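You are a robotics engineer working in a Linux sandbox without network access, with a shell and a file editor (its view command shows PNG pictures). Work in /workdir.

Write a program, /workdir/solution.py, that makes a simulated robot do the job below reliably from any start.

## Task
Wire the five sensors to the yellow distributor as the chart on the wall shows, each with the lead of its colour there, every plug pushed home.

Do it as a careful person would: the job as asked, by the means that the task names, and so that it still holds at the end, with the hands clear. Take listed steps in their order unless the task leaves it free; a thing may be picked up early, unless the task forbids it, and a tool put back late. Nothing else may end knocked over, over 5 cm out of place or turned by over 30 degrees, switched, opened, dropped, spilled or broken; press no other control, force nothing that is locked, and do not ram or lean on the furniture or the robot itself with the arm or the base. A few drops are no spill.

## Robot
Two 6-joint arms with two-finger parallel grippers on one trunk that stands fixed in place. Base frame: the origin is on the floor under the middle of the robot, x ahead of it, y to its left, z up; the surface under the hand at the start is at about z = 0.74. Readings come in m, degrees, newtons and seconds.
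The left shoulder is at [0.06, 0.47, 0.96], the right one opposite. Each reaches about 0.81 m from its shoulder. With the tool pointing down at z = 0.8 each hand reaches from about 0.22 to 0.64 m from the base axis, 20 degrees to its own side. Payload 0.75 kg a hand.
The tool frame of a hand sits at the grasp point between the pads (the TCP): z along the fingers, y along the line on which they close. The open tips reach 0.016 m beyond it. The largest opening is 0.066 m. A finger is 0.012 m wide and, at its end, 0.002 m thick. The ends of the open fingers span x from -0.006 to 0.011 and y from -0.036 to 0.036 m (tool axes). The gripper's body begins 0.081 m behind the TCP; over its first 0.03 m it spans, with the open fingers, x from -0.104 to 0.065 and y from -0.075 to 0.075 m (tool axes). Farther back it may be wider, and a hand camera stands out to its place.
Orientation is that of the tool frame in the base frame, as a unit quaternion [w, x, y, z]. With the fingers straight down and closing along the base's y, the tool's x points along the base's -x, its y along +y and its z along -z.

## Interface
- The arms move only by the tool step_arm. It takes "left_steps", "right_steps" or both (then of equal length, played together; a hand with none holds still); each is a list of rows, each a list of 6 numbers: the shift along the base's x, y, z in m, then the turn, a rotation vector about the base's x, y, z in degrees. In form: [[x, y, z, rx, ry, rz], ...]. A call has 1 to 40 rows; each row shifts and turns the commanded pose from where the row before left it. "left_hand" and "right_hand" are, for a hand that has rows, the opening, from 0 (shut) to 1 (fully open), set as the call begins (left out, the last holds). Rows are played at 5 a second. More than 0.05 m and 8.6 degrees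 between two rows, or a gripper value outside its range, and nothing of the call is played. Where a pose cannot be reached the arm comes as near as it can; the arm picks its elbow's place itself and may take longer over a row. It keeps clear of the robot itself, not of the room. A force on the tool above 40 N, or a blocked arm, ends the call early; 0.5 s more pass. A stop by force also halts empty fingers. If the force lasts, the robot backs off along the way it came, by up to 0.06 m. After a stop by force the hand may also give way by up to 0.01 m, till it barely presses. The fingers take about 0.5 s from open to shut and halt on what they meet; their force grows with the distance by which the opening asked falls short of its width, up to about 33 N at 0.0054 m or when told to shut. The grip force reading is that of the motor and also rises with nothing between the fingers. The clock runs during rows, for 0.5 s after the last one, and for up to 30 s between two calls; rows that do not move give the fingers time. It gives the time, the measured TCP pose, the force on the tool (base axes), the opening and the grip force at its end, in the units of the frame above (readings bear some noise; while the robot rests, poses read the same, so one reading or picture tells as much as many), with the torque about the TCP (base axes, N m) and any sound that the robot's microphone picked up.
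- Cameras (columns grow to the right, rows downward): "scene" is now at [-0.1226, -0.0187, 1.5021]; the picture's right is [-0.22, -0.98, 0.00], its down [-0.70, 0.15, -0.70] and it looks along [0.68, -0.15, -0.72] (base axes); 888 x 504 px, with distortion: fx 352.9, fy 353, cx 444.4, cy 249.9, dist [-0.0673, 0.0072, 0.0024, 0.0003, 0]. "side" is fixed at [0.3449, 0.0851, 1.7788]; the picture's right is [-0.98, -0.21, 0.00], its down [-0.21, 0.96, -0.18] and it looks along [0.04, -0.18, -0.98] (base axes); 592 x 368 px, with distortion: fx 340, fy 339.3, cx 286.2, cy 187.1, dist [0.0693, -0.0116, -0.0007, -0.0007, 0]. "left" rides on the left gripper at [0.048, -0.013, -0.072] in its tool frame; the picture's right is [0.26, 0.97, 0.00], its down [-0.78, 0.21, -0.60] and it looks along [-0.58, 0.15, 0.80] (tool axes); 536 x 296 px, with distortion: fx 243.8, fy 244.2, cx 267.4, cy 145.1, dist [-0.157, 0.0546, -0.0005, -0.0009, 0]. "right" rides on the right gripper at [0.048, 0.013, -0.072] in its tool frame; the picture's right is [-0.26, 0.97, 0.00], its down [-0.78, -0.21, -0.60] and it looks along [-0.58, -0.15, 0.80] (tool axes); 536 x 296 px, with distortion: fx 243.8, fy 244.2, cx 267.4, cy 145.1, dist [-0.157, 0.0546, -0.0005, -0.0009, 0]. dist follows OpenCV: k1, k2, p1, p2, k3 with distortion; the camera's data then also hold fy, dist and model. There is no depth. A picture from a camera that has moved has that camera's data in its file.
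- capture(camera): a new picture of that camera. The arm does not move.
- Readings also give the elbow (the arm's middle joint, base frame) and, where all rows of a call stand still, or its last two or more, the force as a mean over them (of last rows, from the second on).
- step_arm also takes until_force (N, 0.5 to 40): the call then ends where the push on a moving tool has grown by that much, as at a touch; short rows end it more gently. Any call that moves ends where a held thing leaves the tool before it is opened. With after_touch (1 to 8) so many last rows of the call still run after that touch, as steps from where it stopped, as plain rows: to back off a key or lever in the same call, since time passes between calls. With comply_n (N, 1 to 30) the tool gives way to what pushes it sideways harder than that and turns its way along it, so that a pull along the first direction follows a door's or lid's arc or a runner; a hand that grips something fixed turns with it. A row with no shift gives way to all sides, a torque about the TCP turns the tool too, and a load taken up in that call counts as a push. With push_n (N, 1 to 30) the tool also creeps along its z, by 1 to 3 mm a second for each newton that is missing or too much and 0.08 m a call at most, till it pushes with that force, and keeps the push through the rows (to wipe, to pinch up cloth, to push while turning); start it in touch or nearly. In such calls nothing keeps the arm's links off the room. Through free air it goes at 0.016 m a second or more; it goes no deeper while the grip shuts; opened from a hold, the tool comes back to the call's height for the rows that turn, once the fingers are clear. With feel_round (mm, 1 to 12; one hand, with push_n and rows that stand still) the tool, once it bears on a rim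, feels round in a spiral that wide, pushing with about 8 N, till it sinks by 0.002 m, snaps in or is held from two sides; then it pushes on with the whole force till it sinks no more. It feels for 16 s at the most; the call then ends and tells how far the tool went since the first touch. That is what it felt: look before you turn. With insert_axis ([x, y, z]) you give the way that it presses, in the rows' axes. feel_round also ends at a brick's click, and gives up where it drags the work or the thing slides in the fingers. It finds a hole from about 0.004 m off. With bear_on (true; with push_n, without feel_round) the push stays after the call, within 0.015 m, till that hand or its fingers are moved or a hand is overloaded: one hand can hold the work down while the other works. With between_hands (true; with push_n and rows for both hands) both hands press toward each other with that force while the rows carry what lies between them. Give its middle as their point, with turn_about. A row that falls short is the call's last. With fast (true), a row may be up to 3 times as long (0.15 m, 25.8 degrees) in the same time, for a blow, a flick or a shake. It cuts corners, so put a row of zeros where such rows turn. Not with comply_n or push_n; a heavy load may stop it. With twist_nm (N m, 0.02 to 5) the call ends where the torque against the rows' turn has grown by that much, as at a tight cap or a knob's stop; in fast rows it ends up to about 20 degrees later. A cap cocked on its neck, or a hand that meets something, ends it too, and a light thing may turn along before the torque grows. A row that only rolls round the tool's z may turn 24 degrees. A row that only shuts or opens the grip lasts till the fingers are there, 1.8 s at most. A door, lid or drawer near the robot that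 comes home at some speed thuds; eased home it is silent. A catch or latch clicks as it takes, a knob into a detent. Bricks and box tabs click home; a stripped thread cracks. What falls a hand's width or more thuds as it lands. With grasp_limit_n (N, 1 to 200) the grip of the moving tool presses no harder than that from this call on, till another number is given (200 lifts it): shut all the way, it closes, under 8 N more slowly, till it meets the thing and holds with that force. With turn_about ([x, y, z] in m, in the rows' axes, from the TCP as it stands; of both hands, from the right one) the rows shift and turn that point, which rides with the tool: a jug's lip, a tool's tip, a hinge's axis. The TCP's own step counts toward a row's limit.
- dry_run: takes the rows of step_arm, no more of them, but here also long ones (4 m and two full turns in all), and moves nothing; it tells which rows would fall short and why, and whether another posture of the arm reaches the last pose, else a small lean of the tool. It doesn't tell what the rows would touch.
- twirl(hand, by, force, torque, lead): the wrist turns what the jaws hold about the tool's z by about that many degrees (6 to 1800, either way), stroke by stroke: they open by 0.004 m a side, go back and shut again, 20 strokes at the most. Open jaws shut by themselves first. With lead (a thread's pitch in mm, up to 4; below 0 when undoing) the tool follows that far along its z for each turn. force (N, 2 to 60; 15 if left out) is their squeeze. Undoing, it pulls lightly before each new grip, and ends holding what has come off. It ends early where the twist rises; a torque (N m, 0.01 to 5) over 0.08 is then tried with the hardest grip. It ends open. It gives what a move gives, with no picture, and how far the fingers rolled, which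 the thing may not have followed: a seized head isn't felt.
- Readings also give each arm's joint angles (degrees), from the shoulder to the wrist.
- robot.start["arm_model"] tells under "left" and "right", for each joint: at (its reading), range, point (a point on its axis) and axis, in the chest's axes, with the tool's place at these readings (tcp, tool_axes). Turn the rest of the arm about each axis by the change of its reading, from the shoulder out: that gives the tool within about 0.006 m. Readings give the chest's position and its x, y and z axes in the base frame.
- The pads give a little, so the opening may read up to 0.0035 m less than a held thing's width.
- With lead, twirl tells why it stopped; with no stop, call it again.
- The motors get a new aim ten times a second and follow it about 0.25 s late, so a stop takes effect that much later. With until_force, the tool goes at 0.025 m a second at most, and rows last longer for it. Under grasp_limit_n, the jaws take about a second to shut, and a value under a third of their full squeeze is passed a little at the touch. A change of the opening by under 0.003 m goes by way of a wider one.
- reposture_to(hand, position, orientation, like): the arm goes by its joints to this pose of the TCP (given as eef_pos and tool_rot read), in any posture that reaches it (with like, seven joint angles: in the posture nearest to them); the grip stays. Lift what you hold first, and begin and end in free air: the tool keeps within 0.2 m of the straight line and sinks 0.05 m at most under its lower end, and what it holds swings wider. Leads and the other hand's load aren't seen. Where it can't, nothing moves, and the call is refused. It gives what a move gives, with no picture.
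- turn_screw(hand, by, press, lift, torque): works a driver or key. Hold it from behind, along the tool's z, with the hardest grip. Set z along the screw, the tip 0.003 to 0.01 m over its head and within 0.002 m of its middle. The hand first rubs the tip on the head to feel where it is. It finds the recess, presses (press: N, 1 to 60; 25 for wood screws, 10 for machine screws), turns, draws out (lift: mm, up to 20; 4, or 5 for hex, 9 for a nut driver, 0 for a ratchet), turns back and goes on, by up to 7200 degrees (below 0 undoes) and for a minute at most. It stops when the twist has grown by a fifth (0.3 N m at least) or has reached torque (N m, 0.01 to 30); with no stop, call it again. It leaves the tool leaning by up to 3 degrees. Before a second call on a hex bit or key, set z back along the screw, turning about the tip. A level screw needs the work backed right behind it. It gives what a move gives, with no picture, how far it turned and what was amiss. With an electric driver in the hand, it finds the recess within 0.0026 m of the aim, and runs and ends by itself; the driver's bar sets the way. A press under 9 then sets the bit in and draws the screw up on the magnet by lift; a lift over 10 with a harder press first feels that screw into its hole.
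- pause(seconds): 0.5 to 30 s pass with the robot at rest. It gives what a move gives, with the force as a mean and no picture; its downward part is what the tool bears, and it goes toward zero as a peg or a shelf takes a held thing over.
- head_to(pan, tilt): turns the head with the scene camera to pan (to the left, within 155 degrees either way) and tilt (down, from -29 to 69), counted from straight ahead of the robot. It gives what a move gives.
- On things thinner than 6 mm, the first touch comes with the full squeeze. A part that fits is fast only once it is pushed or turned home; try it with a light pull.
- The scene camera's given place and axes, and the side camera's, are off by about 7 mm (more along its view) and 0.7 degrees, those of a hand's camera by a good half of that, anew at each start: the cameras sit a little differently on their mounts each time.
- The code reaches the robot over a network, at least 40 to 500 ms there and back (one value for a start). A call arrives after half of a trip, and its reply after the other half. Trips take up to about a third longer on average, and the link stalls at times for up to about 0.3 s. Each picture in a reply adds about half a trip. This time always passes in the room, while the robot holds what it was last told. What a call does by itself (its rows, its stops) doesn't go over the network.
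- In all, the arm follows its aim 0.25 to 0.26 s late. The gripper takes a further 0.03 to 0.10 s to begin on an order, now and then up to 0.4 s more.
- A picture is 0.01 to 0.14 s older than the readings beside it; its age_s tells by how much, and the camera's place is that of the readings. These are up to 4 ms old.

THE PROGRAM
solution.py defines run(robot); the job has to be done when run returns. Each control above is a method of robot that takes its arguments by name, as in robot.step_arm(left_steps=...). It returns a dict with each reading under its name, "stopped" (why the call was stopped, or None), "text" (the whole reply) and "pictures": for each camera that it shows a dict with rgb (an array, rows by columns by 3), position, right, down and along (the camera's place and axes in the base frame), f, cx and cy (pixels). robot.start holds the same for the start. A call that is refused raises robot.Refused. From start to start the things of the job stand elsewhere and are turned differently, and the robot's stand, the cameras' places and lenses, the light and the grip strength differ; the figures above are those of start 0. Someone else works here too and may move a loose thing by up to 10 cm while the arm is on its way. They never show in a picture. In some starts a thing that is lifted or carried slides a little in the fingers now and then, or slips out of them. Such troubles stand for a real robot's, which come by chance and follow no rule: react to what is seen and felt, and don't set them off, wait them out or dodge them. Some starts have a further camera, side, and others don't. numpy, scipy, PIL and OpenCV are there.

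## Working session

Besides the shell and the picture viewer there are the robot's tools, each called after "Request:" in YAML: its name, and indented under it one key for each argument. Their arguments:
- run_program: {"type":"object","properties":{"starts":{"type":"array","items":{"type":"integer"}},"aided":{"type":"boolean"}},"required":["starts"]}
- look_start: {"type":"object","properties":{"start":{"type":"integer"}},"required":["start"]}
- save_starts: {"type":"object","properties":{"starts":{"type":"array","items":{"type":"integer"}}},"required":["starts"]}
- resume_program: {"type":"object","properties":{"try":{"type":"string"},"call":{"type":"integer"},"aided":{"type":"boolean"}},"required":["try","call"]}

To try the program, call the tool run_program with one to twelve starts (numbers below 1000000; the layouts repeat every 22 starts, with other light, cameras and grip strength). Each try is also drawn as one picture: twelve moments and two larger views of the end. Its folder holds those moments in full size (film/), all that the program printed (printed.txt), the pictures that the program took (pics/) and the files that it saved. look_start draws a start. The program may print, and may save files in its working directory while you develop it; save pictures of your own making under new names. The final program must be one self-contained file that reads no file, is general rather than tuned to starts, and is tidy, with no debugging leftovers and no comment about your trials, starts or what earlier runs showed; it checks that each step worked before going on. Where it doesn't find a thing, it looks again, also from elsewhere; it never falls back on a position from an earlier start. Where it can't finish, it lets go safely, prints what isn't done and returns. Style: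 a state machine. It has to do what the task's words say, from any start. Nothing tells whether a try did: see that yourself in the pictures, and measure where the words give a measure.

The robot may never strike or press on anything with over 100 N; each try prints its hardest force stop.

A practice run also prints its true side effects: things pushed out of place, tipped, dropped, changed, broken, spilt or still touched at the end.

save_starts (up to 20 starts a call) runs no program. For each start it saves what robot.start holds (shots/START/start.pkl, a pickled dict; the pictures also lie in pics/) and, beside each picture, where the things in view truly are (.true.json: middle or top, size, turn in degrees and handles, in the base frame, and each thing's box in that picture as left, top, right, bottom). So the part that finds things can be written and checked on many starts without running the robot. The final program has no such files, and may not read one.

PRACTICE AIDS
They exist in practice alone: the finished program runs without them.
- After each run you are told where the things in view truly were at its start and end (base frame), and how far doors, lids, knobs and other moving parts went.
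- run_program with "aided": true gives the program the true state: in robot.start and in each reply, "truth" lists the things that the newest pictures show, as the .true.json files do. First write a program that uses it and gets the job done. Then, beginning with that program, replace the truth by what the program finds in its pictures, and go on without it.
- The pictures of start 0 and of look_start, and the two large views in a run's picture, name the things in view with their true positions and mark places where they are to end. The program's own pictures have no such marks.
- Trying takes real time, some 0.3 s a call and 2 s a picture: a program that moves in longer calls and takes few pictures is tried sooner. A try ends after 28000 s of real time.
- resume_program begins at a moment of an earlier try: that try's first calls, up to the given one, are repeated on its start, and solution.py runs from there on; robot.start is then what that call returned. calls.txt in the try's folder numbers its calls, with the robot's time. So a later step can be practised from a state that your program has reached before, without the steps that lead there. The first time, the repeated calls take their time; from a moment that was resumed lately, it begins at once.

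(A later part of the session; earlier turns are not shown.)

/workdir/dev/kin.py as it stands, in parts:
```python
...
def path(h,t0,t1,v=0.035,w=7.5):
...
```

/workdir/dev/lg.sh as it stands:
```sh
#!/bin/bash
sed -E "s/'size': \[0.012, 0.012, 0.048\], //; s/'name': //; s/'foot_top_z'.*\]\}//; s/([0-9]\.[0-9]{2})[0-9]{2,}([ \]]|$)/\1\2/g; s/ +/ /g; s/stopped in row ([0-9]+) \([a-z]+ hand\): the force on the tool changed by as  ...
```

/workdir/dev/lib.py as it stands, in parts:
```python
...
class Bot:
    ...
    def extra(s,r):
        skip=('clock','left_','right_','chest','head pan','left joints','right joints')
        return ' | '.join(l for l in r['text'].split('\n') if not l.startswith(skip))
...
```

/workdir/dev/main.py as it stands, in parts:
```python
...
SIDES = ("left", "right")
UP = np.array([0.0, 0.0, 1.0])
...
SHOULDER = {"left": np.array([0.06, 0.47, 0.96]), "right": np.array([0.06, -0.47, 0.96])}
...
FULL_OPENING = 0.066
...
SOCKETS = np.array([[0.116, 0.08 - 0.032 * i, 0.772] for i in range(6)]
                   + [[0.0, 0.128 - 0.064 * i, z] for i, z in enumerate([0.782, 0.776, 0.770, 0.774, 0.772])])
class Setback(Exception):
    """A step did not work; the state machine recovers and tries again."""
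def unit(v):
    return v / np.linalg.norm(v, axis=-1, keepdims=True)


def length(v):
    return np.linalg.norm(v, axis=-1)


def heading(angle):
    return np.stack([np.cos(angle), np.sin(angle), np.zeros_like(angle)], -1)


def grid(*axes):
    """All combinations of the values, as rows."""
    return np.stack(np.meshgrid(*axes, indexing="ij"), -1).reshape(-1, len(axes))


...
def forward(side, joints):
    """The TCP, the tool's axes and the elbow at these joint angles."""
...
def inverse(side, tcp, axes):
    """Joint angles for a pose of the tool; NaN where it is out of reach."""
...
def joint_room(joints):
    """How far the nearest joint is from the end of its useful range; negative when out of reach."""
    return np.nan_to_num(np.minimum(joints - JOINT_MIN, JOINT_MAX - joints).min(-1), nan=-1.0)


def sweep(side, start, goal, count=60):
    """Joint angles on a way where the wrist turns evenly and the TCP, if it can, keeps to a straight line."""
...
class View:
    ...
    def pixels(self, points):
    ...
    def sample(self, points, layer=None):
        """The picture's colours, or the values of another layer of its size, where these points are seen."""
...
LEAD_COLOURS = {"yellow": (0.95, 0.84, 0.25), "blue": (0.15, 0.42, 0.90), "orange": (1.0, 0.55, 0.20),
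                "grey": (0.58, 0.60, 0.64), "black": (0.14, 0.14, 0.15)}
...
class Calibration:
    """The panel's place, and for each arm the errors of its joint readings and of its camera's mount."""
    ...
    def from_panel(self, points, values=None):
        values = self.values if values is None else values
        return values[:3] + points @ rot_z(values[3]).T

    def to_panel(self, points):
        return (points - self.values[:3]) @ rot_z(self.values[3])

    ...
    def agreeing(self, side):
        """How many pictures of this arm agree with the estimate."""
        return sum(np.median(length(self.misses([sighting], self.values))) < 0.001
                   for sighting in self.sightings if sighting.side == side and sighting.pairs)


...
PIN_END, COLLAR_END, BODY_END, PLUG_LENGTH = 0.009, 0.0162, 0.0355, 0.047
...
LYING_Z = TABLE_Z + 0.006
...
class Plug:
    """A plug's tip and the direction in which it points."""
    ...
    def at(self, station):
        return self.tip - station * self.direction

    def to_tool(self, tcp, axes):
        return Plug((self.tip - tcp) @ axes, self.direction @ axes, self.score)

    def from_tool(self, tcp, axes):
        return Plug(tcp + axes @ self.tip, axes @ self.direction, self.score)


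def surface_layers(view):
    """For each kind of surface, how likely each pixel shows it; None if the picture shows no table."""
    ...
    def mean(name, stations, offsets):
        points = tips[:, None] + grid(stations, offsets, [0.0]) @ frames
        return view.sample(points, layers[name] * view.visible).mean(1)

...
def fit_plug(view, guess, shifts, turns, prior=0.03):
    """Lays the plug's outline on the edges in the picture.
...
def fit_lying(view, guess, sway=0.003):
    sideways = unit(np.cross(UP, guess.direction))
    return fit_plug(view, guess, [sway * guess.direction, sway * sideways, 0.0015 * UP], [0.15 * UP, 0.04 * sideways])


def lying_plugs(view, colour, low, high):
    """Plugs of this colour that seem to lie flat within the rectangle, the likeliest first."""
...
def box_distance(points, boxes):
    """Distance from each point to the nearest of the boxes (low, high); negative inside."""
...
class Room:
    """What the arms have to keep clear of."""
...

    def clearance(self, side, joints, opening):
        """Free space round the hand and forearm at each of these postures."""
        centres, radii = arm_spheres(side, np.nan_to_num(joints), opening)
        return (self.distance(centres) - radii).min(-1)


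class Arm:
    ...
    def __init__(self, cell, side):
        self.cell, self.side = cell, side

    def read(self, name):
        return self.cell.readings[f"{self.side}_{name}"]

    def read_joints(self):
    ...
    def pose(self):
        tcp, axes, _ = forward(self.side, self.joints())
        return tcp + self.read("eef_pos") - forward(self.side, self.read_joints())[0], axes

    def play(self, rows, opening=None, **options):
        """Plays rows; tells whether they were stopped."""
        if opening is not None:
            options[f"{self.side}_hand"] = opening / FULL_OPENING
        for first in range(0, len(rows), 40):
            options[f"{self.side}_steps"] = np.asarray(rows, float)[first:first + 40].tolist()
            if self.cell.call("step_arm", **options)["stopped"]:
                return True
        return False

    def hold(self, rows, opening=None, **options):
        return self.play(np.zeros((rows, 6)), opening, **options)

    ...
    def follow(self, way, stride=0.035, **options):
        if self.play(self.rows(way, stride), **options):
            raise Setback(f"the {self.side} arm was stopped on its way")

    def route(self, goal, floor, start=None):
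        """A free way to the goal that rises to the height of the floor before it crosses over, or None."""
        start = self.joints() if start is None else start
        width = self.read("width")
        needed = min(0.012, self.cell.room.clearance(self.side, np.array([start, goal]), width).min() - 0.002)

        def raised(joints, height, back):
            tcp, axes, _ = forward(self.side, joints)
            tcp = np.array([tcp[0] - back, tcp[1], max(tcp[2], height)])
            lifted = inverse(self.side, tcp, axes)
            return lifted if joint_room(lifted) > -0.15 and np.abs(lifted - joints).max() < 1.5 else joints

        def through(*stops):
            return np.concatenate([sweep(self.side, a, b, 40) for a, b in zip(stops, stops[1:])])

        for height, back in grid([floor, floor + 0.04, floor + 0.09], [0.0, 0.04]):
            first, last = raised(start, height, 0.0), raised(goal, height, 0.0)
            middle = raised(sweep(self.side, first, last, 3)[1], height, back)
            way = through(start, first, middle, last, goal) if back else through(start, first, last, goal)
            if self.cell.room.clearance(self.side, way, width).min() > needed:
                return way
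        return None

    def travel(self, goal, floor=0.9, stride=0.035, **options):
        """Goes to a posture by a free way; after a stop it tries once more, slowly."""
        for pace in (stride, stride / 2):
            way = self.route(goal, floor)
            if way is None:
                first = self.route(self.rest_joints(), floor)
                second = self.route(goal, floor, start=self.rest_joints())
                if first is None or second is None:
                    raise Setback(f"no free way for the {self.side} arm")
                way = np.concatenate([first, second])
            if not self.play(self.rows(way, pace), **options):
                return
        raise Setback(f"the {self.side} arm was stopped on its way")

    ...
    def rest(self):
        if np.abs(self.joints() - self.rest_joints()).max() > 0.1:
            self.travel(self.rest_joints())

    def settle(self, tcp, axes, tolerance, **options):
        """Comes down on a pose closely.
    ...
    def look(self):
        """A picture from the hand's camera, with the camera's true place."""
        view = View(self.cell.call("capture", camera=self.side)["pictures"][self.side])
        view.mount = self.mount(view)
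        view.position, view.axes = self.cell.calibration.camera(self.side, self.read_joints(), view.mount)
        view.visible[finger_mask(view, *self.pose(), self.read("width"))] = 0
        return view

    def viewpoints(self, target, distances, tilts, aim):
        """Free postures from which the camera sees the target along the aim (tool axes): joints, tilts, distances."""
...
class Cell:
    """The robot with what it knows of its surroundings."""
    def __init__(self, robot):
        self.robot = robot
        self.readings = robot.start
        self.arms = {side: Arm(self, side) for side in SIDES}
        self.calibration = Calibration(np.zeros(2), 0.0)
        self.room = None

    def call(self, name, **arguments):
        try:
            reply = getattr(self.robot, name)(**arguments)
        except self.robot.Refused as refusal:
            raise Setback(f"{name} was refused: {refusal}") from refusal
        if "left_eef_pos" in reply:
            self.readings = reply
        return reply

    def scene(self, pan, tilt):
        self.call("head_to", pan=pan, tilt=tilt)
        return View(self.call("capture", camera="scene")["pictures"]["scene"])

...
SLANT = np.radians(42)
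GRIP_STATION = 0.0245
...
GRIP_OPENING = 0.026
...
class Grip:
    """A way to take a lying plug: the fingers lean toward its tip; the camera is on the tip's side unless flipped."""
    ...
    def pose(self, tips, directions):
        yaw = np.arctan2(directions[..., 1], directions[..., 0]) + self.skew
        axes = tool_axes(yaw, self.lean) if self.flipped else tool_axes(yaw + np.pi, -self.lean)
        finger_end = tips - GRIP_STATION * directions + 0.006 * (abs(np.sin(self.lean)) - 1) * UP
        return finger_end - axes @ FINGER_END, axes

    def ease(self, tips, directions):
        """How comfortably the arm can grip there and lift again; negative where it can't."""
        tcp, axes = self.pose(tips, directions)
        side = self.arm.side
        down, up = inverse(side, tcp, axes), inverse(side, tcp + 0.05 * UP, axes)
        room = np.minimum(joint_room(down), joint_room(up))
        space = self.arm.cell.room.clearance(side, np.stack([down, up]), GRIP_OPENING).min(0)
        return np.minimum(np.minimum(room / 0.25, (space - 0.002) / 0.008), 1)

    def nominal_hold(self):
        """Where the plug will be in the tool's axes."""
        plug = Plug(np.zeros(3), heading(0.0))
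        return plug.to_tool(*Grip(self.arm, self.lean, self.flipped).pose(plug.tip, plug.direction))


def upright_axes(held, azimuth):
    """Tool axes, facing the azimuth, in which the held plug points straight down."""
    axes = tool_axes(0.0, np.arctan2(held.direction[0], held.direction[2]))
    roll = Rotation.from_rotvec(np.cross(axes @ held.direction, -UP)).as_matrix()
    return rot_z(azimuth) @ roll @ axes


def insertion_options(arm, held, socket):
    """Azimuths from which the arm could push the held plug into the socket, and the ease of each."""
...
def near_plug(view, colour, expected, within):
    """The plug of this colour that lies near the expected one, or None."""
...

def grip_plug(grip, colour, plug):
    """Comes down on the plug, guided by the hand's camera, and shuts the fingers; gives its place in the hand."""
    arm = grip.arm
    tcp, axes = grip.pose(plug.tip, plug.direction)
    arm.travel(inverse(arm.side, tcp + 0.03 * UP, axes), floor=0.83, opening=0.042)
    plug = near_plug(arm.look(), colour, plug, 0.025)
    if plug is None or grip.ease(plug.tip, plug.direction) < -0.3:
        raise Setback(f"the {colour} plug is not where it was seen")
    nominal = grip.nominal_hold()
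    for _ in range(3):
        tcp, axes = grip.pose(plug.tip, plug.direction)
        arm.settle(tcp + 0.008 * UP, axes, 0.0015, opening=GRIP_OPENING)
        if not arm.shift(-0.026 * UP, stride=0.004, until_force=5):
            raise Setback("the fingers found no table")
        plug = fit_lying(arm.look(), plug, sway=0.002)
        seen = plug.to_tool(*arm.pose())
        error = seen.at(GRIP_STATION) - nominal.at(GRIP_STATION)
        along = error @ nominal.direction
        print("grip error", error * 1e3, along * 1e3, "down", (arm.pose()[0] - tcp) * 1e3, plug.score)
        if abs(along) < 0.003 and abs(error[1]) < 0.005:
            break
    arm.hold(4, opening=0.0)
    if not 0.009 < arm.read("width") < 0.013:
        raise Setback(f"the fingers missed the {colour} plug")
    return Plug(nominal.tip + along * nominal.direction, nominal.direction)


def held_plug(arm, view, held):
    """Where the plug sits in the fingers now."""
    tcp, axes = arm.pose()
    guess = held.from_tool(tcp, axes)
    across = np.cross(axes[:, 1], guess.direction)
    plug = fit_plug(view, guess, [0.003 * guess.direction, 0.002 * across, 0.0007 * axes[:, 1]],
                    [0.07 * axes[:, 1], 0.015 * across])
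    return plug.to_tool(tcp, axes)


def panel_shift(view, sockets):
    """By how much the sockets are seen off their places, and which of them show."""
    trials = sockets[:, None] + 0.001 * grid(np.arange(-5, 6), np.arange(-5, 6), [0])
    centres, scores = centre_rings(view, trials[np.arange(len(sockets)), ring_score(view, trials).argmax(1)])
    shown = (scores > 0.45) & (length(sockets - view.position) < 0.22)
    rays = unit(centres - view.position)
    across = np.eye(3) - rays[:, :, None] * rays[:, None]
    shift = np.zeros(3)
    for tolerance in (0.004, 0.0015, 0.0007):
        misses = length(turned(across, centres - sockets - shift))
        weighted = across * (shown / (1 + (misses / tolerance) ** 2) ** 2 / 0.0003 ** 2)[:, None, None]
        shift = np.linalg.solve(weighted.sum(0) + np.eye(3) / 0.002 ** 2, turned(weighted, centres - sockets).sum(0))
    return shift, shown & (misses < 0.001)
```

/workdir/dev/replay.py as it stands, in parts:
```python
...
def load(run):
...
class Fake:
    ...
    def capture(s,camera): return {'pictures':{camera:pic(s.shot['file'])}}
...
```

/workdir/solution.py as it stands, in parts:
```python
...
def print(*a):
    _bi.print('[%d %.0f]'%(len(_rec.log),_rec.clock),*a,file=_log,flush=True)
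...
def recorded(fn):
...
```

View /workdir/tmp/a.png

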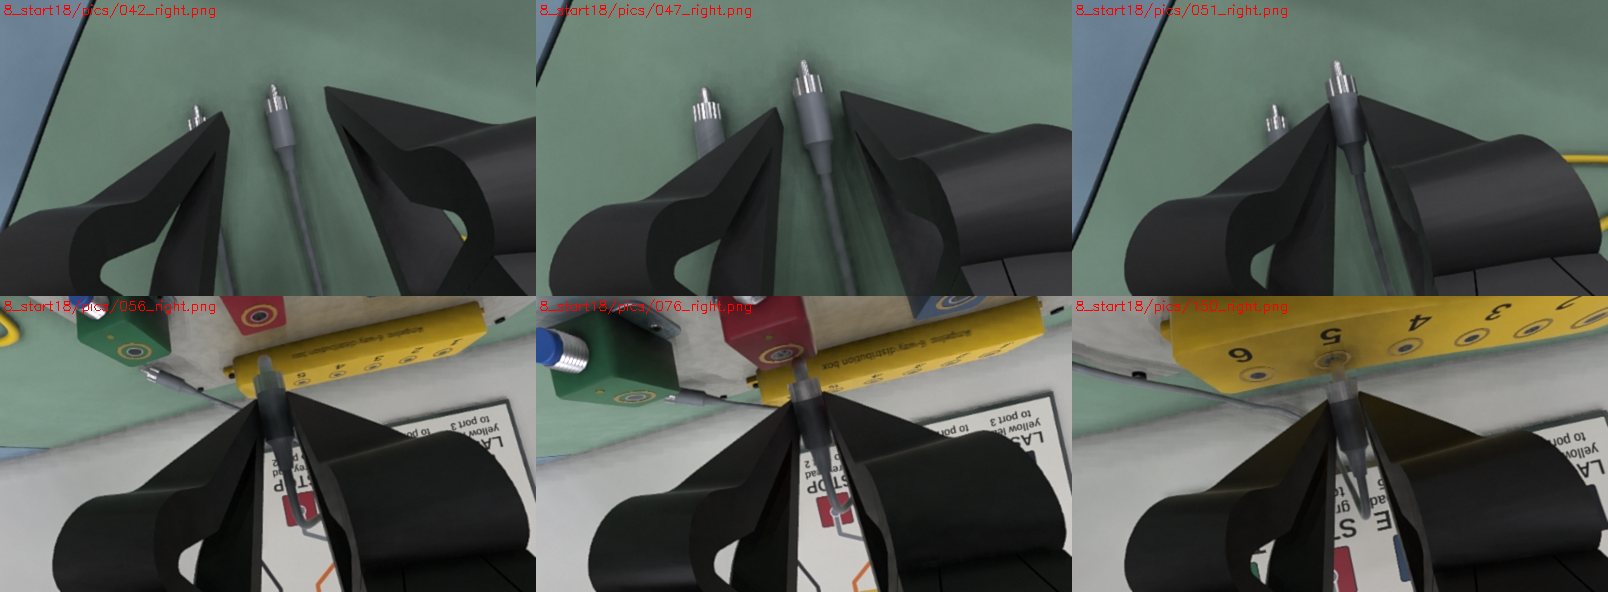

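```bash
cd /workdir
python - <<'E'
s=open('/workdir/src/4_motion.py').read()
s=s.replace('''        self.cell, self.side = cell, side

''','''        self.cell, self.side = cell, side
        self.holding = False
        self.anchor = None

''')
s=s.replace('''            if self.cell.call("step_arm", **options)["stopped"]:
                return True
''','''            stopped = self.cell.call("step_arm", **options)["stopped"]
            if self.holding and self.read("width") < 0.007:
                self.holding = False
                raise Setback(f"the plug slipped out of the {self.side} hand")
            if stopped:
                return True
''')
s=s.replace('''        def through(*stops):
            return np.concatenate([sweep(self.side, a, b, 40) for a, b in zip(stops, stops[1:])])
''','''        def through(*stops):
            return np.concatenate([sweep(self.side, a, b, 40) for a, b in zip(stops, stops[1:])])

        def slack(way):
            """Whether a lead that is plugged in at the anchor stays slack."""
            if self.anchor is None:
                return True
            spans = length(forward(self.side, way)[0] - self.anchor)
            return spans.max() < max(spans[0], spans[-1], 0.25) + 0.012
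''')
s=s.replace('''        for height, back in grid([floor, floor + 0.04, floor + 0.09], [0.0, 0.04]):''','''        for height, back in grid([floor, floor + 0.04, floor + 0.09, floor - 0.03], [0.0, 0.04]):''')
s=s.replace('''.min() > needed:''','''.min() > needed and slack(way):''')
s=s.replace('''            if way is None:
                first =''','''            if way is None and self.anchor is None:
                first =''')
s=s.replace('''                if first is None or second is None:
                    raise Setback(f"no free way for the {self.side} arm")
                way = np.concatenate([first, second])
''','''                way = None if first is None or second is None else np.concatenate([first, second])
            if way is None:
                raise Setback(f"no free way for the {self.side} arm")
''')
s=s.replace('''        start = self.joints() if start is None else start
        width''','''        start = self.joints() if start is None else start
        if not np.isfinite(goal).all():
            return None
        width''')
s=s.replace('''        self.room = None

''','''        self.room = None
        self.sounds = ""

''')
s=s.replace('''            self.readings = reply
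''','''            self.readings = reply
        self.sounds += str(reply.get("heard", ""))
''')
s=s.replace('''    def clearance(self, side''','''    def table_space(self, points):
        """Distance from points on the table to its edges, the robot's stand and the panel."""
        local = self.calibration.to_panel(points)
        edges = [points[..., 0] - self.STAND[1][0], self.high[0] - local[..., 0], self.high[1] - local[..., 1],
                 local[..., 1] - self.low[1], box_distance(local * [1, 1, 0] + 0.5 * UP, [self.PLATE])]
        return np.min(edges, axis=0)

    def clearance(self, side''')
open('/workdir/src/4_motion.py','w').write(s)

s=open('/workdir/src/5_skills.py').read()
a=s.index('def grip_plug(');b=s.index('def panel_shift')
s=s[:a]+'''def grip_plug(grip, colour, plug):
    """Comes down on the plug, guided by the hand's camera, and shuts the fingers; gives its place in the hand."""
    arm = grip.arm
    tcp, axes = grip.pose(plug.tip, plug.direction)
    arm.travel(inverse(arm.side, tcp + 0.03 * UP, axes), floor=grip.floor(tcp), opening=0.042)
    plug = near_plug(arm.look(), colour, plug, 0.025)
    if plug is None or grip.ease(plug.tip, plug.direction) < -0.3:
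        raise Setback(f"the {colour} plug is not where it was seen")
    nominal = grip.nominal_hold()
    for _ in range(3):
        tcp, axes = grip.pose(plug.tip, plug.direction)
        arm.settle(tcp + 0.008 * UP, axes, 0.002, opening=GRIP_OPENING)
        if not arm.shift(-0.026 * UP, stride=0.004, until_force=5):
            raise Setback("the fingers found no table")
        plug = fit_lying(arm.look(), plug, sway=0.002)
        error = plug.to_tool(*arm.pose()).at(GRIP_STATION) - nominal.at(GRIP_STATION)
        along = error @ nominal.direction
        print("grip error", error * 1e3, along * 1e3, "down", (arm.pose()[0] - tcp) * 1e3, plug.score)
        if abs(along) < 0.003 and abs(error[1]) < 0.005:
            break
    arm.hold(4, opening=0.0)
    if not 0.009 < arm.read("width") < 0.013:
        raise Setback(f"the fingers missed the {colour} plug")
    arm.holding = True
    return Plug(nominal.tip + along * nominal.direction, nominal.direction)


def settled_hold(held):
    """The squeeze draws a freshly gripped plug a little deeper between the fingers."""
    return Plug(held.tip + 0.004 * np.cross([0.0, 1.0, 0.0], held.direction), held.direction)


def held_plug(arm, view, held, doubt):
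    """Where the plug sits in the fingers now, if it may have slid by about the doubt since it was held so."""
    tcp, axes = arm.pose()
    guess = held.from_tool(tcp, axes)
    across = np.cross(axes[:, 1], guess.direction)
    plug = fit_plug(view, guess, [doubt * guess.direction, doubt * across, 0.0007 * axes[:, 1]],
                    [35 * doubt * axes[:, 1], 0.015 * across])
    return plug.to_tool(tcp, axes)


'''+s[b:]
s=s.replace('''    def nominal_hold(self):''','''    def floor(self, tcp):
        """How high the hand has to cross over to get there: higher where it may pass standing cables."""
        return 0.79 if length((self.arm.pose()[0] - tcp)[:2]) < 0.04 else 0.89

    def nominal_hold(self):''')
s=s.replace('''        room = np.minimum(joint_room(down), joint_room(up))
        space = self.arm.cell.room.clearance(side, np.stack([down, up]), GRIP_OPENING).min(0)
        return np.minimum(np.minimum(room / 0.25, (space - 0.002) / 0.008), 1)
''','''        ease = np.array(np.minimum(np.minimum(joint_room(down), joint_room(up)) / 0.25, 1))
        reached = ease > -0.3
        space = self.arm.cell.room.clearance(side, np.stack([down[reached], up[reached]]), GRIP_OPENING).min(0)
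        ease[reached] = np.minimum(ease[reached], (space - 0.002) / 0.008)
        return ease
''')
open('/workdir/src/5_skills.py','w').write(s)
E
cat > src/6_job.py <<'E'


# ---------------------------------------------------------------- the job

TETHER = 0.235
SEAT_DEPTH = 0.01
MOST_SETBACKS = 40


class Job:
    """The state machine.  Each state does one step, checks it and gives the next state."""

    def __init__(self, robot):
        self.cell = Cell(robot)
        self.wiring = {}
        self.setbacks = {colour: 0 for colour in LEAD_COLOURS}
        self.colour = self.socket = self.anchor = None
        self.hints, self.plugs, self.clutter = [], [], None
        self.grip = self.plug = self.parking = self.held = self.azimuth = None

    def run(self):
        state = self.survey
        while state:
            try:
                state = state()
            except Setback as setback:
                print(f"Setback: {setback}.")
                state = self.recover(state)

    # Helpers

    @property
    def room(self):
        return self.cell.room

    def socket_at(self, socket):
        return self.cell.calibration.from_panel(SOCKETS[socket])

    def anchor_top(self):
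        return None if self.anchor is None else self.socket_at(self.anchor) + (PLUG_LENGTH - SEAT_DEPTH) * UP

    def table_corners(self):
        panel = self.cell.calibration.values[:2]
        return np.array([0.16, panel[1] + self.room.low[1] - 0.05]), panel + self.room.high + [0, 0.02]

    def use(self, arm):
        """Gets the other arm out of the way."""
        for other in self.cell.arms.values():
            if other is not arm:
                other.rest()

    def inserters(self, socket):
        """The slanted grips of those arms that reach the socket, with the ease of pushing the plug in."""
        grips = [Grip(arm, SLANT) for arm in self.cell.arms.values()]
        eases = [insertion_options(grip.arm, settled_hold(grip.nominal_hold()), socket)[1].max() for grip in grips]
        return [(grip, ease) for grip, ease in zip(grips, eases) if ease > min(0.25, max(eases) - 0.01)]

    def untidiness(self, points):
        """How much of the table round each point other leads cover, from 0 to 1."""
        view, layers = self.clutter
        other = (1 - layers["table"] - layers[self.colour]).clip(0, 1) * view.visible
        around = points[..., None, :] + 0.0075 * grid(np.arange(-3, 4), np.arange(-3, 4), [0])
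        return np.minimum(4 * view.sample(around, cv2.GaussianBlur(other, (0, 0), 1.0)).mean(-1), 1)

    def parking_places(self, socket, anchor):
        """Poses on the table from which an arm can take the plug to the socket: tips, directions and merits."""
        low, high = self.table_corners()
        options = grid(np.arange(0.22, high[0], 0.02), np.arange(low[1], high[1], 0.02), np.radians(np.arange(0, 360, 15)))
        directions = heading(options[:, 2])
        tips = np.c_[options[:, :2], np.full(len(options), LYING_Z)] + GRIP_STATION * directions
        tails = tips - (PLUG_LENGTH + 0.02) * directions
        space = np.min([self.room.table_space(p) for p in (tips, (tips + tails) / 2, tails)], axis=0)
        if anchor is None:
            usable = (space > 0.02) & (np.abs(tips[:, 1] - self.cell.calibration.values[1]) < 0.32)
            strain = np.zeros(len(tips))
        else:
            to_anchor = self.socket_at(anchor) + 0.037 * UP - tails
            usable = (space > 0.012) & (length(to_anchor) < TETHER)
            strain = 0.6 * (1 + (unit(to_anchor) * directions).sum(-1)) + 8 * np.maximum(length(to_anchor) - 0.2, 0)
        tips, directions, strain, space = tips[usable], directions[usable], strain[usable], space[usable]
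        ease = np.max([np.minimum(grip.ease(tips, directions), ease + 0.3) for grip, ease in self.inserters(socket)], 0)
        good = ease > 0.15
        merit = ease[good] + 10 * np.minimum(space[good], 0.04) - strain[good]
        return tips[good], directions[good], merit - 1.5 * self.untidiness(tips[good] - GRIP_STATION * directions[good])

    def any_grips(self):
        return [Grip(arm, lean, flipped, skew) for arm in self.cell.arms.values() for flipped in (False, True)
                for lean in np.radians([42, 25, 5, -20, -38]) for skew in (0.0, -0.35, 0.35)]

    def best_parking(self, grip, plug, places):
        """Merit and pose of the best of the places to which this grip can take the plug."""
        tips, directions, merits = places
        straight = Grip(grip.arm, grip.lean, grip.flipped)
        ease = straight.ease(tips, directions)
        start = inverse(grip.arm.side, *grip.pose(plug.tip, plug.direction))
        turn = np.nan_to_num(np.abs(inverse(grip.arm.side, *straight.pose(tips, directions)) - start).max(-1))
        merits = np.where(ease > 0.1, merits + 0.5 * ease - 0.15 * turn - length(tips - plug.tip), -np.inf)
        best = merits.argmax() if len(merits) else None
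        return (-np.inf, None) if best is None else (merits[best], Plug(tips[best], directions[best]))

    def trail(self, arm, goal, axes, hang, trailing):
        """Carries a loose lead to the goal so that its free end, which hangs there from the TCP, lands on free table."""
        options = grid(np.radians(np.arange(0, 360, 8)), [0.16, 0.19, 0.22])
        directions = heading(options[:, 0])
        spots = goal * [1, 1, 0] + LYING_Z * UP + options[:, 1:] * directions
        starts = inverse(arm.side, spots + 0.02 * UP - hang, axes)
        free = np.minimum(joint_room(starts), self.room.clearance(arm.side, starts, 0.012) - 0.015) > 0
        space = np.minimum(self.room.table_space(spots), self.room.table_space(spots + 0.03 * directions))
        steep = np.max([Grip(each, lean, flipped).ease(spots + 0.03 * directions, directions)
                        for each in self.cell.arms.values() for flipped in (False, True) for lean in (-0.3, 0.1, 0.5)], 0)
        merit = (40 * np.minimum(space, 0.05) + steep.clip(-1, 1) + 0.4 * directions @ trailing + 3 * options[:, 1]
                 - 1.5 * self.untidiness(spots) - 10 * ~free)
        best = merit.argmax()
        if not free[best]:
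            raise Setback("there is no place for the free end")
        arm.travel(starts[best], floor=spots[best, 2] + 0.02 - hang[2], stride=0.025)
        arm.hold(6)
        touched = inverse(arm.side, spots[best] - 0.025 * UP - hang + 0.01 * (goal - spots[best]) * [1, 1, 0], axes)
        way = np.concatenate([sweep(arm.side, arm.joints(), touched), sweep(arm.side, touched, inverse(arm.side, goal, axes))])
        if not np.isfinite(way).all():
            raise Setback("the way down is out of reach")
        arm.follow(way, stride=0.018)
        return spots[best]

    def let_go(self, arm, retreat):
        arm.holding, arm.anchor = False, None
        arm.hold(3, opening=GRIP_OPENING)
        arm.shift(retreat, stride=0.012)

    # States

    def survey(self):
        self.wiring = self.cell.survey()
        return self.calibrate

    def calibrate(self):
        for arm in sorted(self.cell.arms.values(), key=lambda arm: length(SHOULDER[arm.side] - self.socket_at(8))):
            if self.cell.calibration.agreeing(arm.side) < 5:
                self.cell.calibrate(arm)
        return self.choose

    def choose(self):
        """Takes up the lead that is half done, or else the one that lies most in the way."""
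        plugged = self.room.plugged
        waiting = [colour for colour, ends in self.wiring.items() if not all(end in plugged for end in ends)]
        if not waiting:
            return self.finish
        self.use(None)
        view = self.cell.scene(-6, 48)
        self.clutter = view, surface_layers(view)
        if self.clutter[1] is None:
            raise Setback("the table can't be seen")
        seen = {colour: [plug.at(GRIP_STATION) for plug in lying_plugs(view, colour, *self.table_corners())]
                for colour in waiting}

        def urgency(colour):
            gap = min([self.room.table_space(np.array([max(spot[0], 0.3), *spot[1:]])) for spot in seen[colour][:2]], default=0.1)
            return (colour in plugged.values()) - 0.3 * self.setbacks[colour] - gap

        self.colour = max(waiting, key=urgency)
        self.hints = seen[self.colour]
        ends = [end for end in self.wiring[self.colour] if end not in plugged]
        if len(ends) == 2:
            self.anchor = None
            merits = [self.parking_places(second, first)[2].max(initial=-9) for first, second in (ends, ends[::-1])]
            self.socket = ends[int(merits[1] + 0.4 > merits[0])]
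            print("order", self.colour, merits)
        else:
            self.socket, = ends
            self.anchor, = set(self.wiring[self.colour]) - {self.socket}
        return self.find

    def find(self):
        """Looks for the lead's free plugs with a hand's camera: where they are thought to be, then all over the table."""
        low, high = self.table_corners()
        spots = grid(np.linspace(0.26, high[0] - 0.09, 2), np.linspace(low[1] + 0.14, high[1] - 0.11, 6), [LYING_Z])
        if self.anchor is not None:
            spots = spots[length(spots - self.socket_at(self.anchor)) < 0.4]
        centre = self.hints[0] if self.hints else self.socket_at(self.socket)
        for spot in self.hints[:3] + sorted(spots, key=lambda spot: length(spot - centre)):
            self.plugs = self.look_for_plugs(spot)
            if self.plugs:
                return self.plan
        if self.anchor is not None:
            return self.unplug
        raise Setback(f"the {self.colour} lead can't be found")

    def look_for_plugs(self, spot):
        best = None
        for arm in self.cell.arms.values():
            joints, tilts, distances = arm.viewpoints(spot, [0.22, 0.27], [-40, -25, -10, 10, 30], (-0.44, -0.13, 0.89))
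            costs = 2 * np.abs(tilts + 0.4) + 0.4 * length(joints - arm.joints()) - 2 * distances
            if len(costs) and (best is None or costs.min() < best[0]):
                best = costs.min(), arm, joints[costs.argmin()]
        if best is None:
            return []
        _, arm, joints = best
        self.use(arm)
        arm.travel(joints, opening=FULL_OPENING)
        view = arm.look()
        for socket in self.room.plugged:
            hide_column(view, self.socket_at(socket))
        low, high = self.table_corners()
        plugs = lying_plugs(view, self.colour, np.maximum(low, spot[:2] - 0.16), np.minimum(high, spot[:2] + 0.16))
        print("seen", spot, [(plug.tip, round(float(plug.score), 2)) for plug in plugs])
        plugs = [plug for plug in plugs if plug.score > max(0.25, 0.5 * plugs[0].score)][:2 if self.anchor is None else 1]
        layers = surface_layers(view)
        plugs = [fit_lying(view, plug) for plug in plugs]
        for plug in plugs:
            plug.score = finger_room(view, layers, plug)
        return plugs

    def plan(self):
        """Chooses a plug and a grip: a slanted one if it will do, else one that takes the plug to a better place."""
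        direct = [(min(grip.ease(plug.tip, plug.direction), ease + 0.3), plug, grip)
                  for plug in self.plugs for grip, ease in self.inserters(self.socket)]
        direct = [(ease + 2 * plug.score, plug, grip) for ease, plug, grip in direct if ease > 0.05]
        if direct:
            _, self.plug, self.grip = max(direct, key=lambda option: option[0])
            self.parking = None
            return self.take
        tips, directions, merits = self.parking_places(self.socket, self.anchor)
        order = np.argsort(-merits)[:600]
        places = tips[order], directions[order], merits[order]
        options = []
        for plug in self.plugs:
            for grip in self.any_grips():
                ease = grip.ease(plug.tip, plug.direction)
                if ease > 0.05:
                    merit, parking = self.best_parking(grip, plug, places)
                    cost = 2 * abs(grip.skew) + 0.5 * abs(grip.lean - 0.4)
                    options.append((merit + ease + 2 * plug.score - cost, plug, grip, parking))
        merit, self.plug, self.grip, self.parking = max(options, key=lambda option: option[0], default=(-np.inf,) * 4)
        if np.isfinite(merit):
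            return self.take
        if self.anchor is not None:
            return self.unplug
        raise Setback(f"the {self.colour} plug can't be gripped where it lies")

    def take(self):
        arm = self.grip.arm
        print("take", self.colour, self.socket, arm.side, np.degrees([self.grip.lean, self.grip.skew]), self.grip.flipped, self.plug, self.parking)
        self.use(arm)
        self.hints = [self.plug.at(GRIP_STATION)]
        self.held = settled_hold(grip_plug(self.grip, self.colour, self.plug))
        arm.anchor = self.anchor_top()
        return self.carry if self.parking is None else self.park

    def park(self):
        """Lays the held plug down at its parking place."""
        arm, parking = self.grip.arm, self.parking
        tcp, axes = Grip(arm, self.grip.lean, self.grip.flipped).pose(parking.tip, parking.direction)
        self.hints = [parking.at(GRIP_STATION)]
        if self.anchor is None and length(tcp - arm.pose()[0]) > 0.16:
            self.trail(arm, tcp + 0.04 * UP, axes, -0.055 * parking.direction - 0.325 * UP, -parking.direction)
        else:
            arm.travel(inverse(arm.side, tcp + 0.04 * UP, axes), floor=0.87 if self.anchor else 0.81, stride=0.025)
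        arm.settle(tcp + 0.01 * UP, axes, 0.006)
        arm.shift(-0.028 * UP, stride=0.004, until_force=5)
        self.let_go(arm, 0.035 * UP)
        arm.hold(2, opening=0.05)
        plug = near_plug(arm.look(), self.colour, parking, 0.04)
        if plug is None:
            return self.find
        self.plugs = [plug]
        return self.plan

    def carry(self):
        """Takes the held plug, turned upright, over its socket."""
        arm = self.grip.arm
        azimuths, ease = insertion_options(arm, self.held, self.socket)
        axes = upright_axes(self.held, azimuths)
        hover = self.socket_at(self.socket) + 0.03 * UP - axes @ self.held.tip
        goals = inverse(arm.side, hover, axes)
        turn = np.nan_to_num(np.abs(goals - arm.joints()).max(-1))
        best = (ease - 0.12 * turn - 0.25 * np.abs(azimuths)).argmax()
        self.azimuth = azimuths[best]
        print("carry", np.degrees(self.azimuth), ease[best], np.degrees(goals[best] - arm.joints()))
        if self.anchor is None:
            ahead = heading(self.azimuth)
            self.hints = [self.trail(arm, hover[best], axes[best], 0.045 * ahead - 0.28 * UP, ahead)]
        else:
            arm.travel(goals[best], floor=0.88, stride=0.025)
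        return self.insert

    def insert(self):
        """Sets the pin over the hole by sight, feels for it if need be, and pushes till the plug snaps in."""
        arm = self.grip.arm
        sockets = self.socket_at(np.arange(len(SOCKETS)))
        for attempt in range(4):
            view = arm.look()
            self.held = held_plug(arm, view, held_plug(arm, view, self.held, 0.004), 0.002)
            shift, shown = panel_shift(view, sockets)
            print("hover", self.held.tip * 1e3, self.held.direction, self.held.score, shift * 1e3, np.flatnonzero(shown))
            azimuths, ease = insertion_options(arm, self.held, self.socket)
            best = (np.minimum(ease, 0.3) - 0.8 * np.abs(azimuths - self.azimuth)).argmax()
            if ease[best] < -0.2:
                break
            self.azimuth = azimuths[best]
            axes = upright_axes(self.held, self.azimuth)
            mouth = sockets[self.socket] + shift - axes @ self.held.tip
            arm.settle(mouth + 0.004 * UP, axes, 0.0007)
            if self.push_home(arm, mouth):
                return self.release
            arm.shift(mouth + 0.03 * UP - arm.pose()[0], stride=0.008)
        raise Setback(f"the {self.colour} plug doesn't go in")

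    def push_home(self, arm, mouth):
        def depth():
            print("  depth", (arm.pose()[0] - mouth) * 1e3, arm.read("contact_force"))
            return (mouth - arm.pose()[0])[2]

        self.cell.sounds = ""
        depth()
        arm.shift(-0.016 * UP, stride=0.003, until_force=5)
        if depth() < 0.0025:
            arm.hold(3, push_n=8, feel_round=4, insert_axis=[0, 0, -1])
            if depth() < 0.002:
                return False
        if "snap" not in self.cell.sounds or depth() < SEAT_DEPTH - 0.001:
            arm.hold(3, push_n=18, feel_round=2, insert_axis=[0, 0, -1])
        return "snap" in self.cell.sounds and abs(depth() - SEAT_DEPTH) < 0.003

    def release(self):
        arm = self.grip.arm
        self.room.plugged[self.socket] = self.colour
        self.let_go(arm, -0.03 * arm.pose()[1][:, 2])
        arm.shift(0.06 * UP)
        print(f"The {self.colour} lead is in socket {self.socket}.")
        if self.anchor is not None:
            return self.choose
        self.anchor, self.socket = self.socket, sum(self.wiring[self.colour]) - self.socket
        return self.find

    def unplug(self):
        """Pulls the plugged end out again, so that the lead can be lifted and its free end laid anew."""
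        raise Setback("unplug")

    def recover(self, state):
        """Frees the hands and starts again from a fresh look, or gives up."""
        if self.colour:
            self.setbacks[self.colour] += 1
        if self.colour is None or sum(self.setbacks.values()) > MOST_SETBACKS:
            return None
        for arm in self.cell.arms.values():
            if arm.pose()[0][2] < 0.86:
                self.let_go(arm, 0.06 * UP)
        return self.choose

    def finish(self):
        self.use(None)
        print("All leads are plugged in.")


def run(robot):
    Job(robot).run()
E
cat >> src/3_plugs.py <<'E'


def hide_column(view, foot):
    """Leaves a standing plug out of what counts as visible."""
    ends = view.pixels(np.array([foot, foot + 0.04 * UP])).astype(int)
    thickness = int(0.016 * view.focal[0] / length(foot - view.position)) + 1
    cv2.line(view.visible, tuple(ends[0].tolist()), tuple(ends[1].tolist()), 0, thickness)


def finger_room(view, layers, plug):
    """How much of the ground where the fingers come down beside the plug is bare, from 0 to 1."""
    frame = np.array([-plug.direction, unit(np.cross(UP, plug.direction)), UP])
    spots = plug.tip + grid(np.linspace(0.018, 0.036, 7), [-0.017, -0.013, -0.01, 0.01, 0.013, 0.017], [-0.003]) @ frame
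    return float(view.sample(spots, layers["table"] + layers["plate"]).mean())
E
cat > dev/devrun.py <<'E'
MOST_SETBACKS=5
def _wrap(name):
    f=getattr(Job,name)
    def g(self,*a):
        t=_tm.process_time(); print('==',name,self.colour,self.socket)
        _rec.extra.setdefault('states',[]).append((len(_rec.log),name,self.colour,self.socket,self.anchor,dict(self.room.plugged) if self.room else {},self.cell.calibration.values.copy(),self.held))
        if self.room: _rec.extra['room']=(self.room.low,self.room.high)
        r=f(self,*a)
        if name in('carry','release','park','finish','recover') and 'side' in _rec.start['pictures']:
            _rec.capture(camera='side')
            if _rec.truth and self.colour: print('   truth',[(t['centre'],t.get('yaw'),t.get('tilt')) for t in _rec.truth if t['name']==self.colour+' plug'])
        if name=='calibrate': print(self.cell.calibration.values[:4],[self.cell.calibration.agreeing(s) for s in SIDES],len(self.cell.calibration.sightings))
        return r
    setattr(Job,name,g)
for _n in ('survey calibrate choose find plan take park carry insert release unplug recover finish'.split()): _wrap(_n)
run=recorded(run)
E
python build.py rec devrun; cat > tmp/t10.py <<'E'
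import sys,pickle,time; sys.path.insert(0,'dev')
from main import *
np.set_printoptions(precision=2,suppress=True,linewidth=190)
class R: start=pickle.load(open('shots/0/start.pkl','rb'))
W={'yellow': (6, 2), 'blue': (7, 0), 'orange': (8, 4), 'grey': (9, 1), 'black': (10, 5)}
for xy in ((.376,-.098),(.32,-.2),(.42,-.2),(.42,.02),(.32,.02)):
  j=Job(R); c=j.cell; c.calibration=Calibration(np.array(xy),0); c.room=Room(c.calibration,np.array([-.15,-.49]),np.array([.22,.5])); j.untidiness=lambda p:np.zeros(p.shape[:-1]); print(xy)
  for col,e in W.items():
    c.room.plugged={k:n for n,ee in W.items() for k in ee if n!=col}; t=time.time(); o=[]
    for a,b in (e,e[::-1]):
        p=j.parking_places(b,a); o.append('%d %.2f'%(len(p[0]),p[2].max(initial=-9)))
    print('  ',col,[[(g.arm.side[0],round(float(x),2)) for g,x in j.inserters(k)] for k in e],o,round(time.time()-t,1))
E
export OMP_NUM_THREADS=1 OPENBLAS_NUM_THREADS=1; python tmp/t10.py
```

```text
(0.376, -0.098)
   yellow [[('l', 1.0), ('r', 1.0)], [('r', 0.66)]] ['86 1.21', '127 1.01'] 0.3
   blue [[('l', 0.92), ('r', 1.0)], [('l', 0.62), ('r', 0.47)]] ['720 1.23', '492 1.07'] 0.6
   orange [[('l', 0.45), ('r', 1.0)], [('r', 0.89)]] ['258 1.36', '390 1.37'] 0.5
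   grey [[('l', 0.28), ('r', 1.0)], [('l', 0.2)]] ['29 0.25', '235 0.77'] 0.2
   black [[('r', 1.0)], [('r', 1.0)]] ['1755 1.37', '792 1.37'] 0.8
(0.32, -0.2)
   yellow [[('l', 0.97), ('r', 1.0)], [('r', 0.66)]] ['181 1.13', '106 1.13'] 0.3
   blue [[('l', 0.57), ('r', 1.0)], [('l', 0.31), ('r', 0.91)]] ['358 1.09', '384 1.17'] 0.4
   orange [[('r', 1.0)], [('r', 0.89)]] ['77 1.05', '319 1.37'] 0.3
   grey [[('r', 0.9)], [('r', 0.12)]] ['528 0.76', '81 1.04'] 0.3
   black [[('r', 0.77)], [('r', 1.0)]] ['1167 1.37', '638 1.37'] 0.5
(0.42, -0.2)
   yellow [[('l', 0.71), ('r', 1.0)], [('r', 0.66)]] ['577 1.30', '91 0.95'] 0.3
   blue [[('l', 0.26), ('r', 1.0)], [('r', 0.54)]] ['655 1.20', '277 0.72'] 0.4
   orange [[('r', 1.0)], [('r', 0.89)]] ['829 1.36', '386 1.36'] 0.4
   grey [[('r', 1.0)], [('r', 0.12)]] ['1500 0.79', '59 0.71'] 0.5
   black [[('r', 1.0)], [('r', 1.0)]] ['2414 1.37', '790 1.37'] 0.6
(0.42, 0.02)
   yellow [[('l', 1.0)], [('l', 0.34), ('r', 0.34)]] ['2128 0.99', '106 0.88'] 0.5
   blue [[('l', 1.0), ('r', 0.63)], [('l', 0.93)]] ['1191 1.35', '586 1.26'] 0.5
   orange [[('l', 1.0), ('r', 0.85)], [('l', 0.41), ('r', 0.42)]] ['889 1.07', '285 1.05'] 0.5
   grey [[('l', 0.78), ('r', 1.0)], [('l', 0.42)]] ['267 0.94', '286 1.08'] 0.3
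   black [[('l', 0.47), ('r', 1.0)], [('r', 0.78)]] ['2115 1.37', '664 1.19'] 0.6
(0.32, 0.02)
   yellow [[('l', 1.0), ('r', 0.57)], [('l', 0.63), ('r', 0.5)]] ['1076 1.28', '138 1.13'] 0.5
   blue [[('l', 1.0), ('r', 0.91)], [('l', 1.0), ('r', 0.26)]] ['485 1.33', '557 1.37'] 0.5
   orange [[('l', 0.98), ('r', 0.87)], [('l', 0.83), ('r', 0.65)]] ['118 1.05', '315 1.34'] 0.4
   grey [[('l', 1.0), ('r', 1.0)], [('l', 0.42)]] ['0 -9.00', '296 1.37'] 0.2
   black [[('l', 0.62), ('r', 1.0)], [('r', 1.0)]] ['1154 1.37', '633 1.37'] 0.6
```

```bash
cd /workdir && ls && wc -l src/*.py dev/*.py
```

```text
build.py
dev
montage.py
pics
runs
shots
solution.py
src
start0
tmp
   218 src/1_geometry.py
   225 src/2_survey.py
   195 src/3_plugs.py
   270 src/4_motion.py
   128 src/5_skills.py
   356 src/6_job.py
    83 dev/ba.py
    16 dev/devrun.py
    31 dev/exp1.py
    48 dev/fitm.py
    27 dev/geo.py
    44 dev/kin.py
    58 dev/lib.py
  1392 dev/main.py
    18 dev/obs.py
    23 dev/rec.py
    31 dev/replay.py
  3163 total
```

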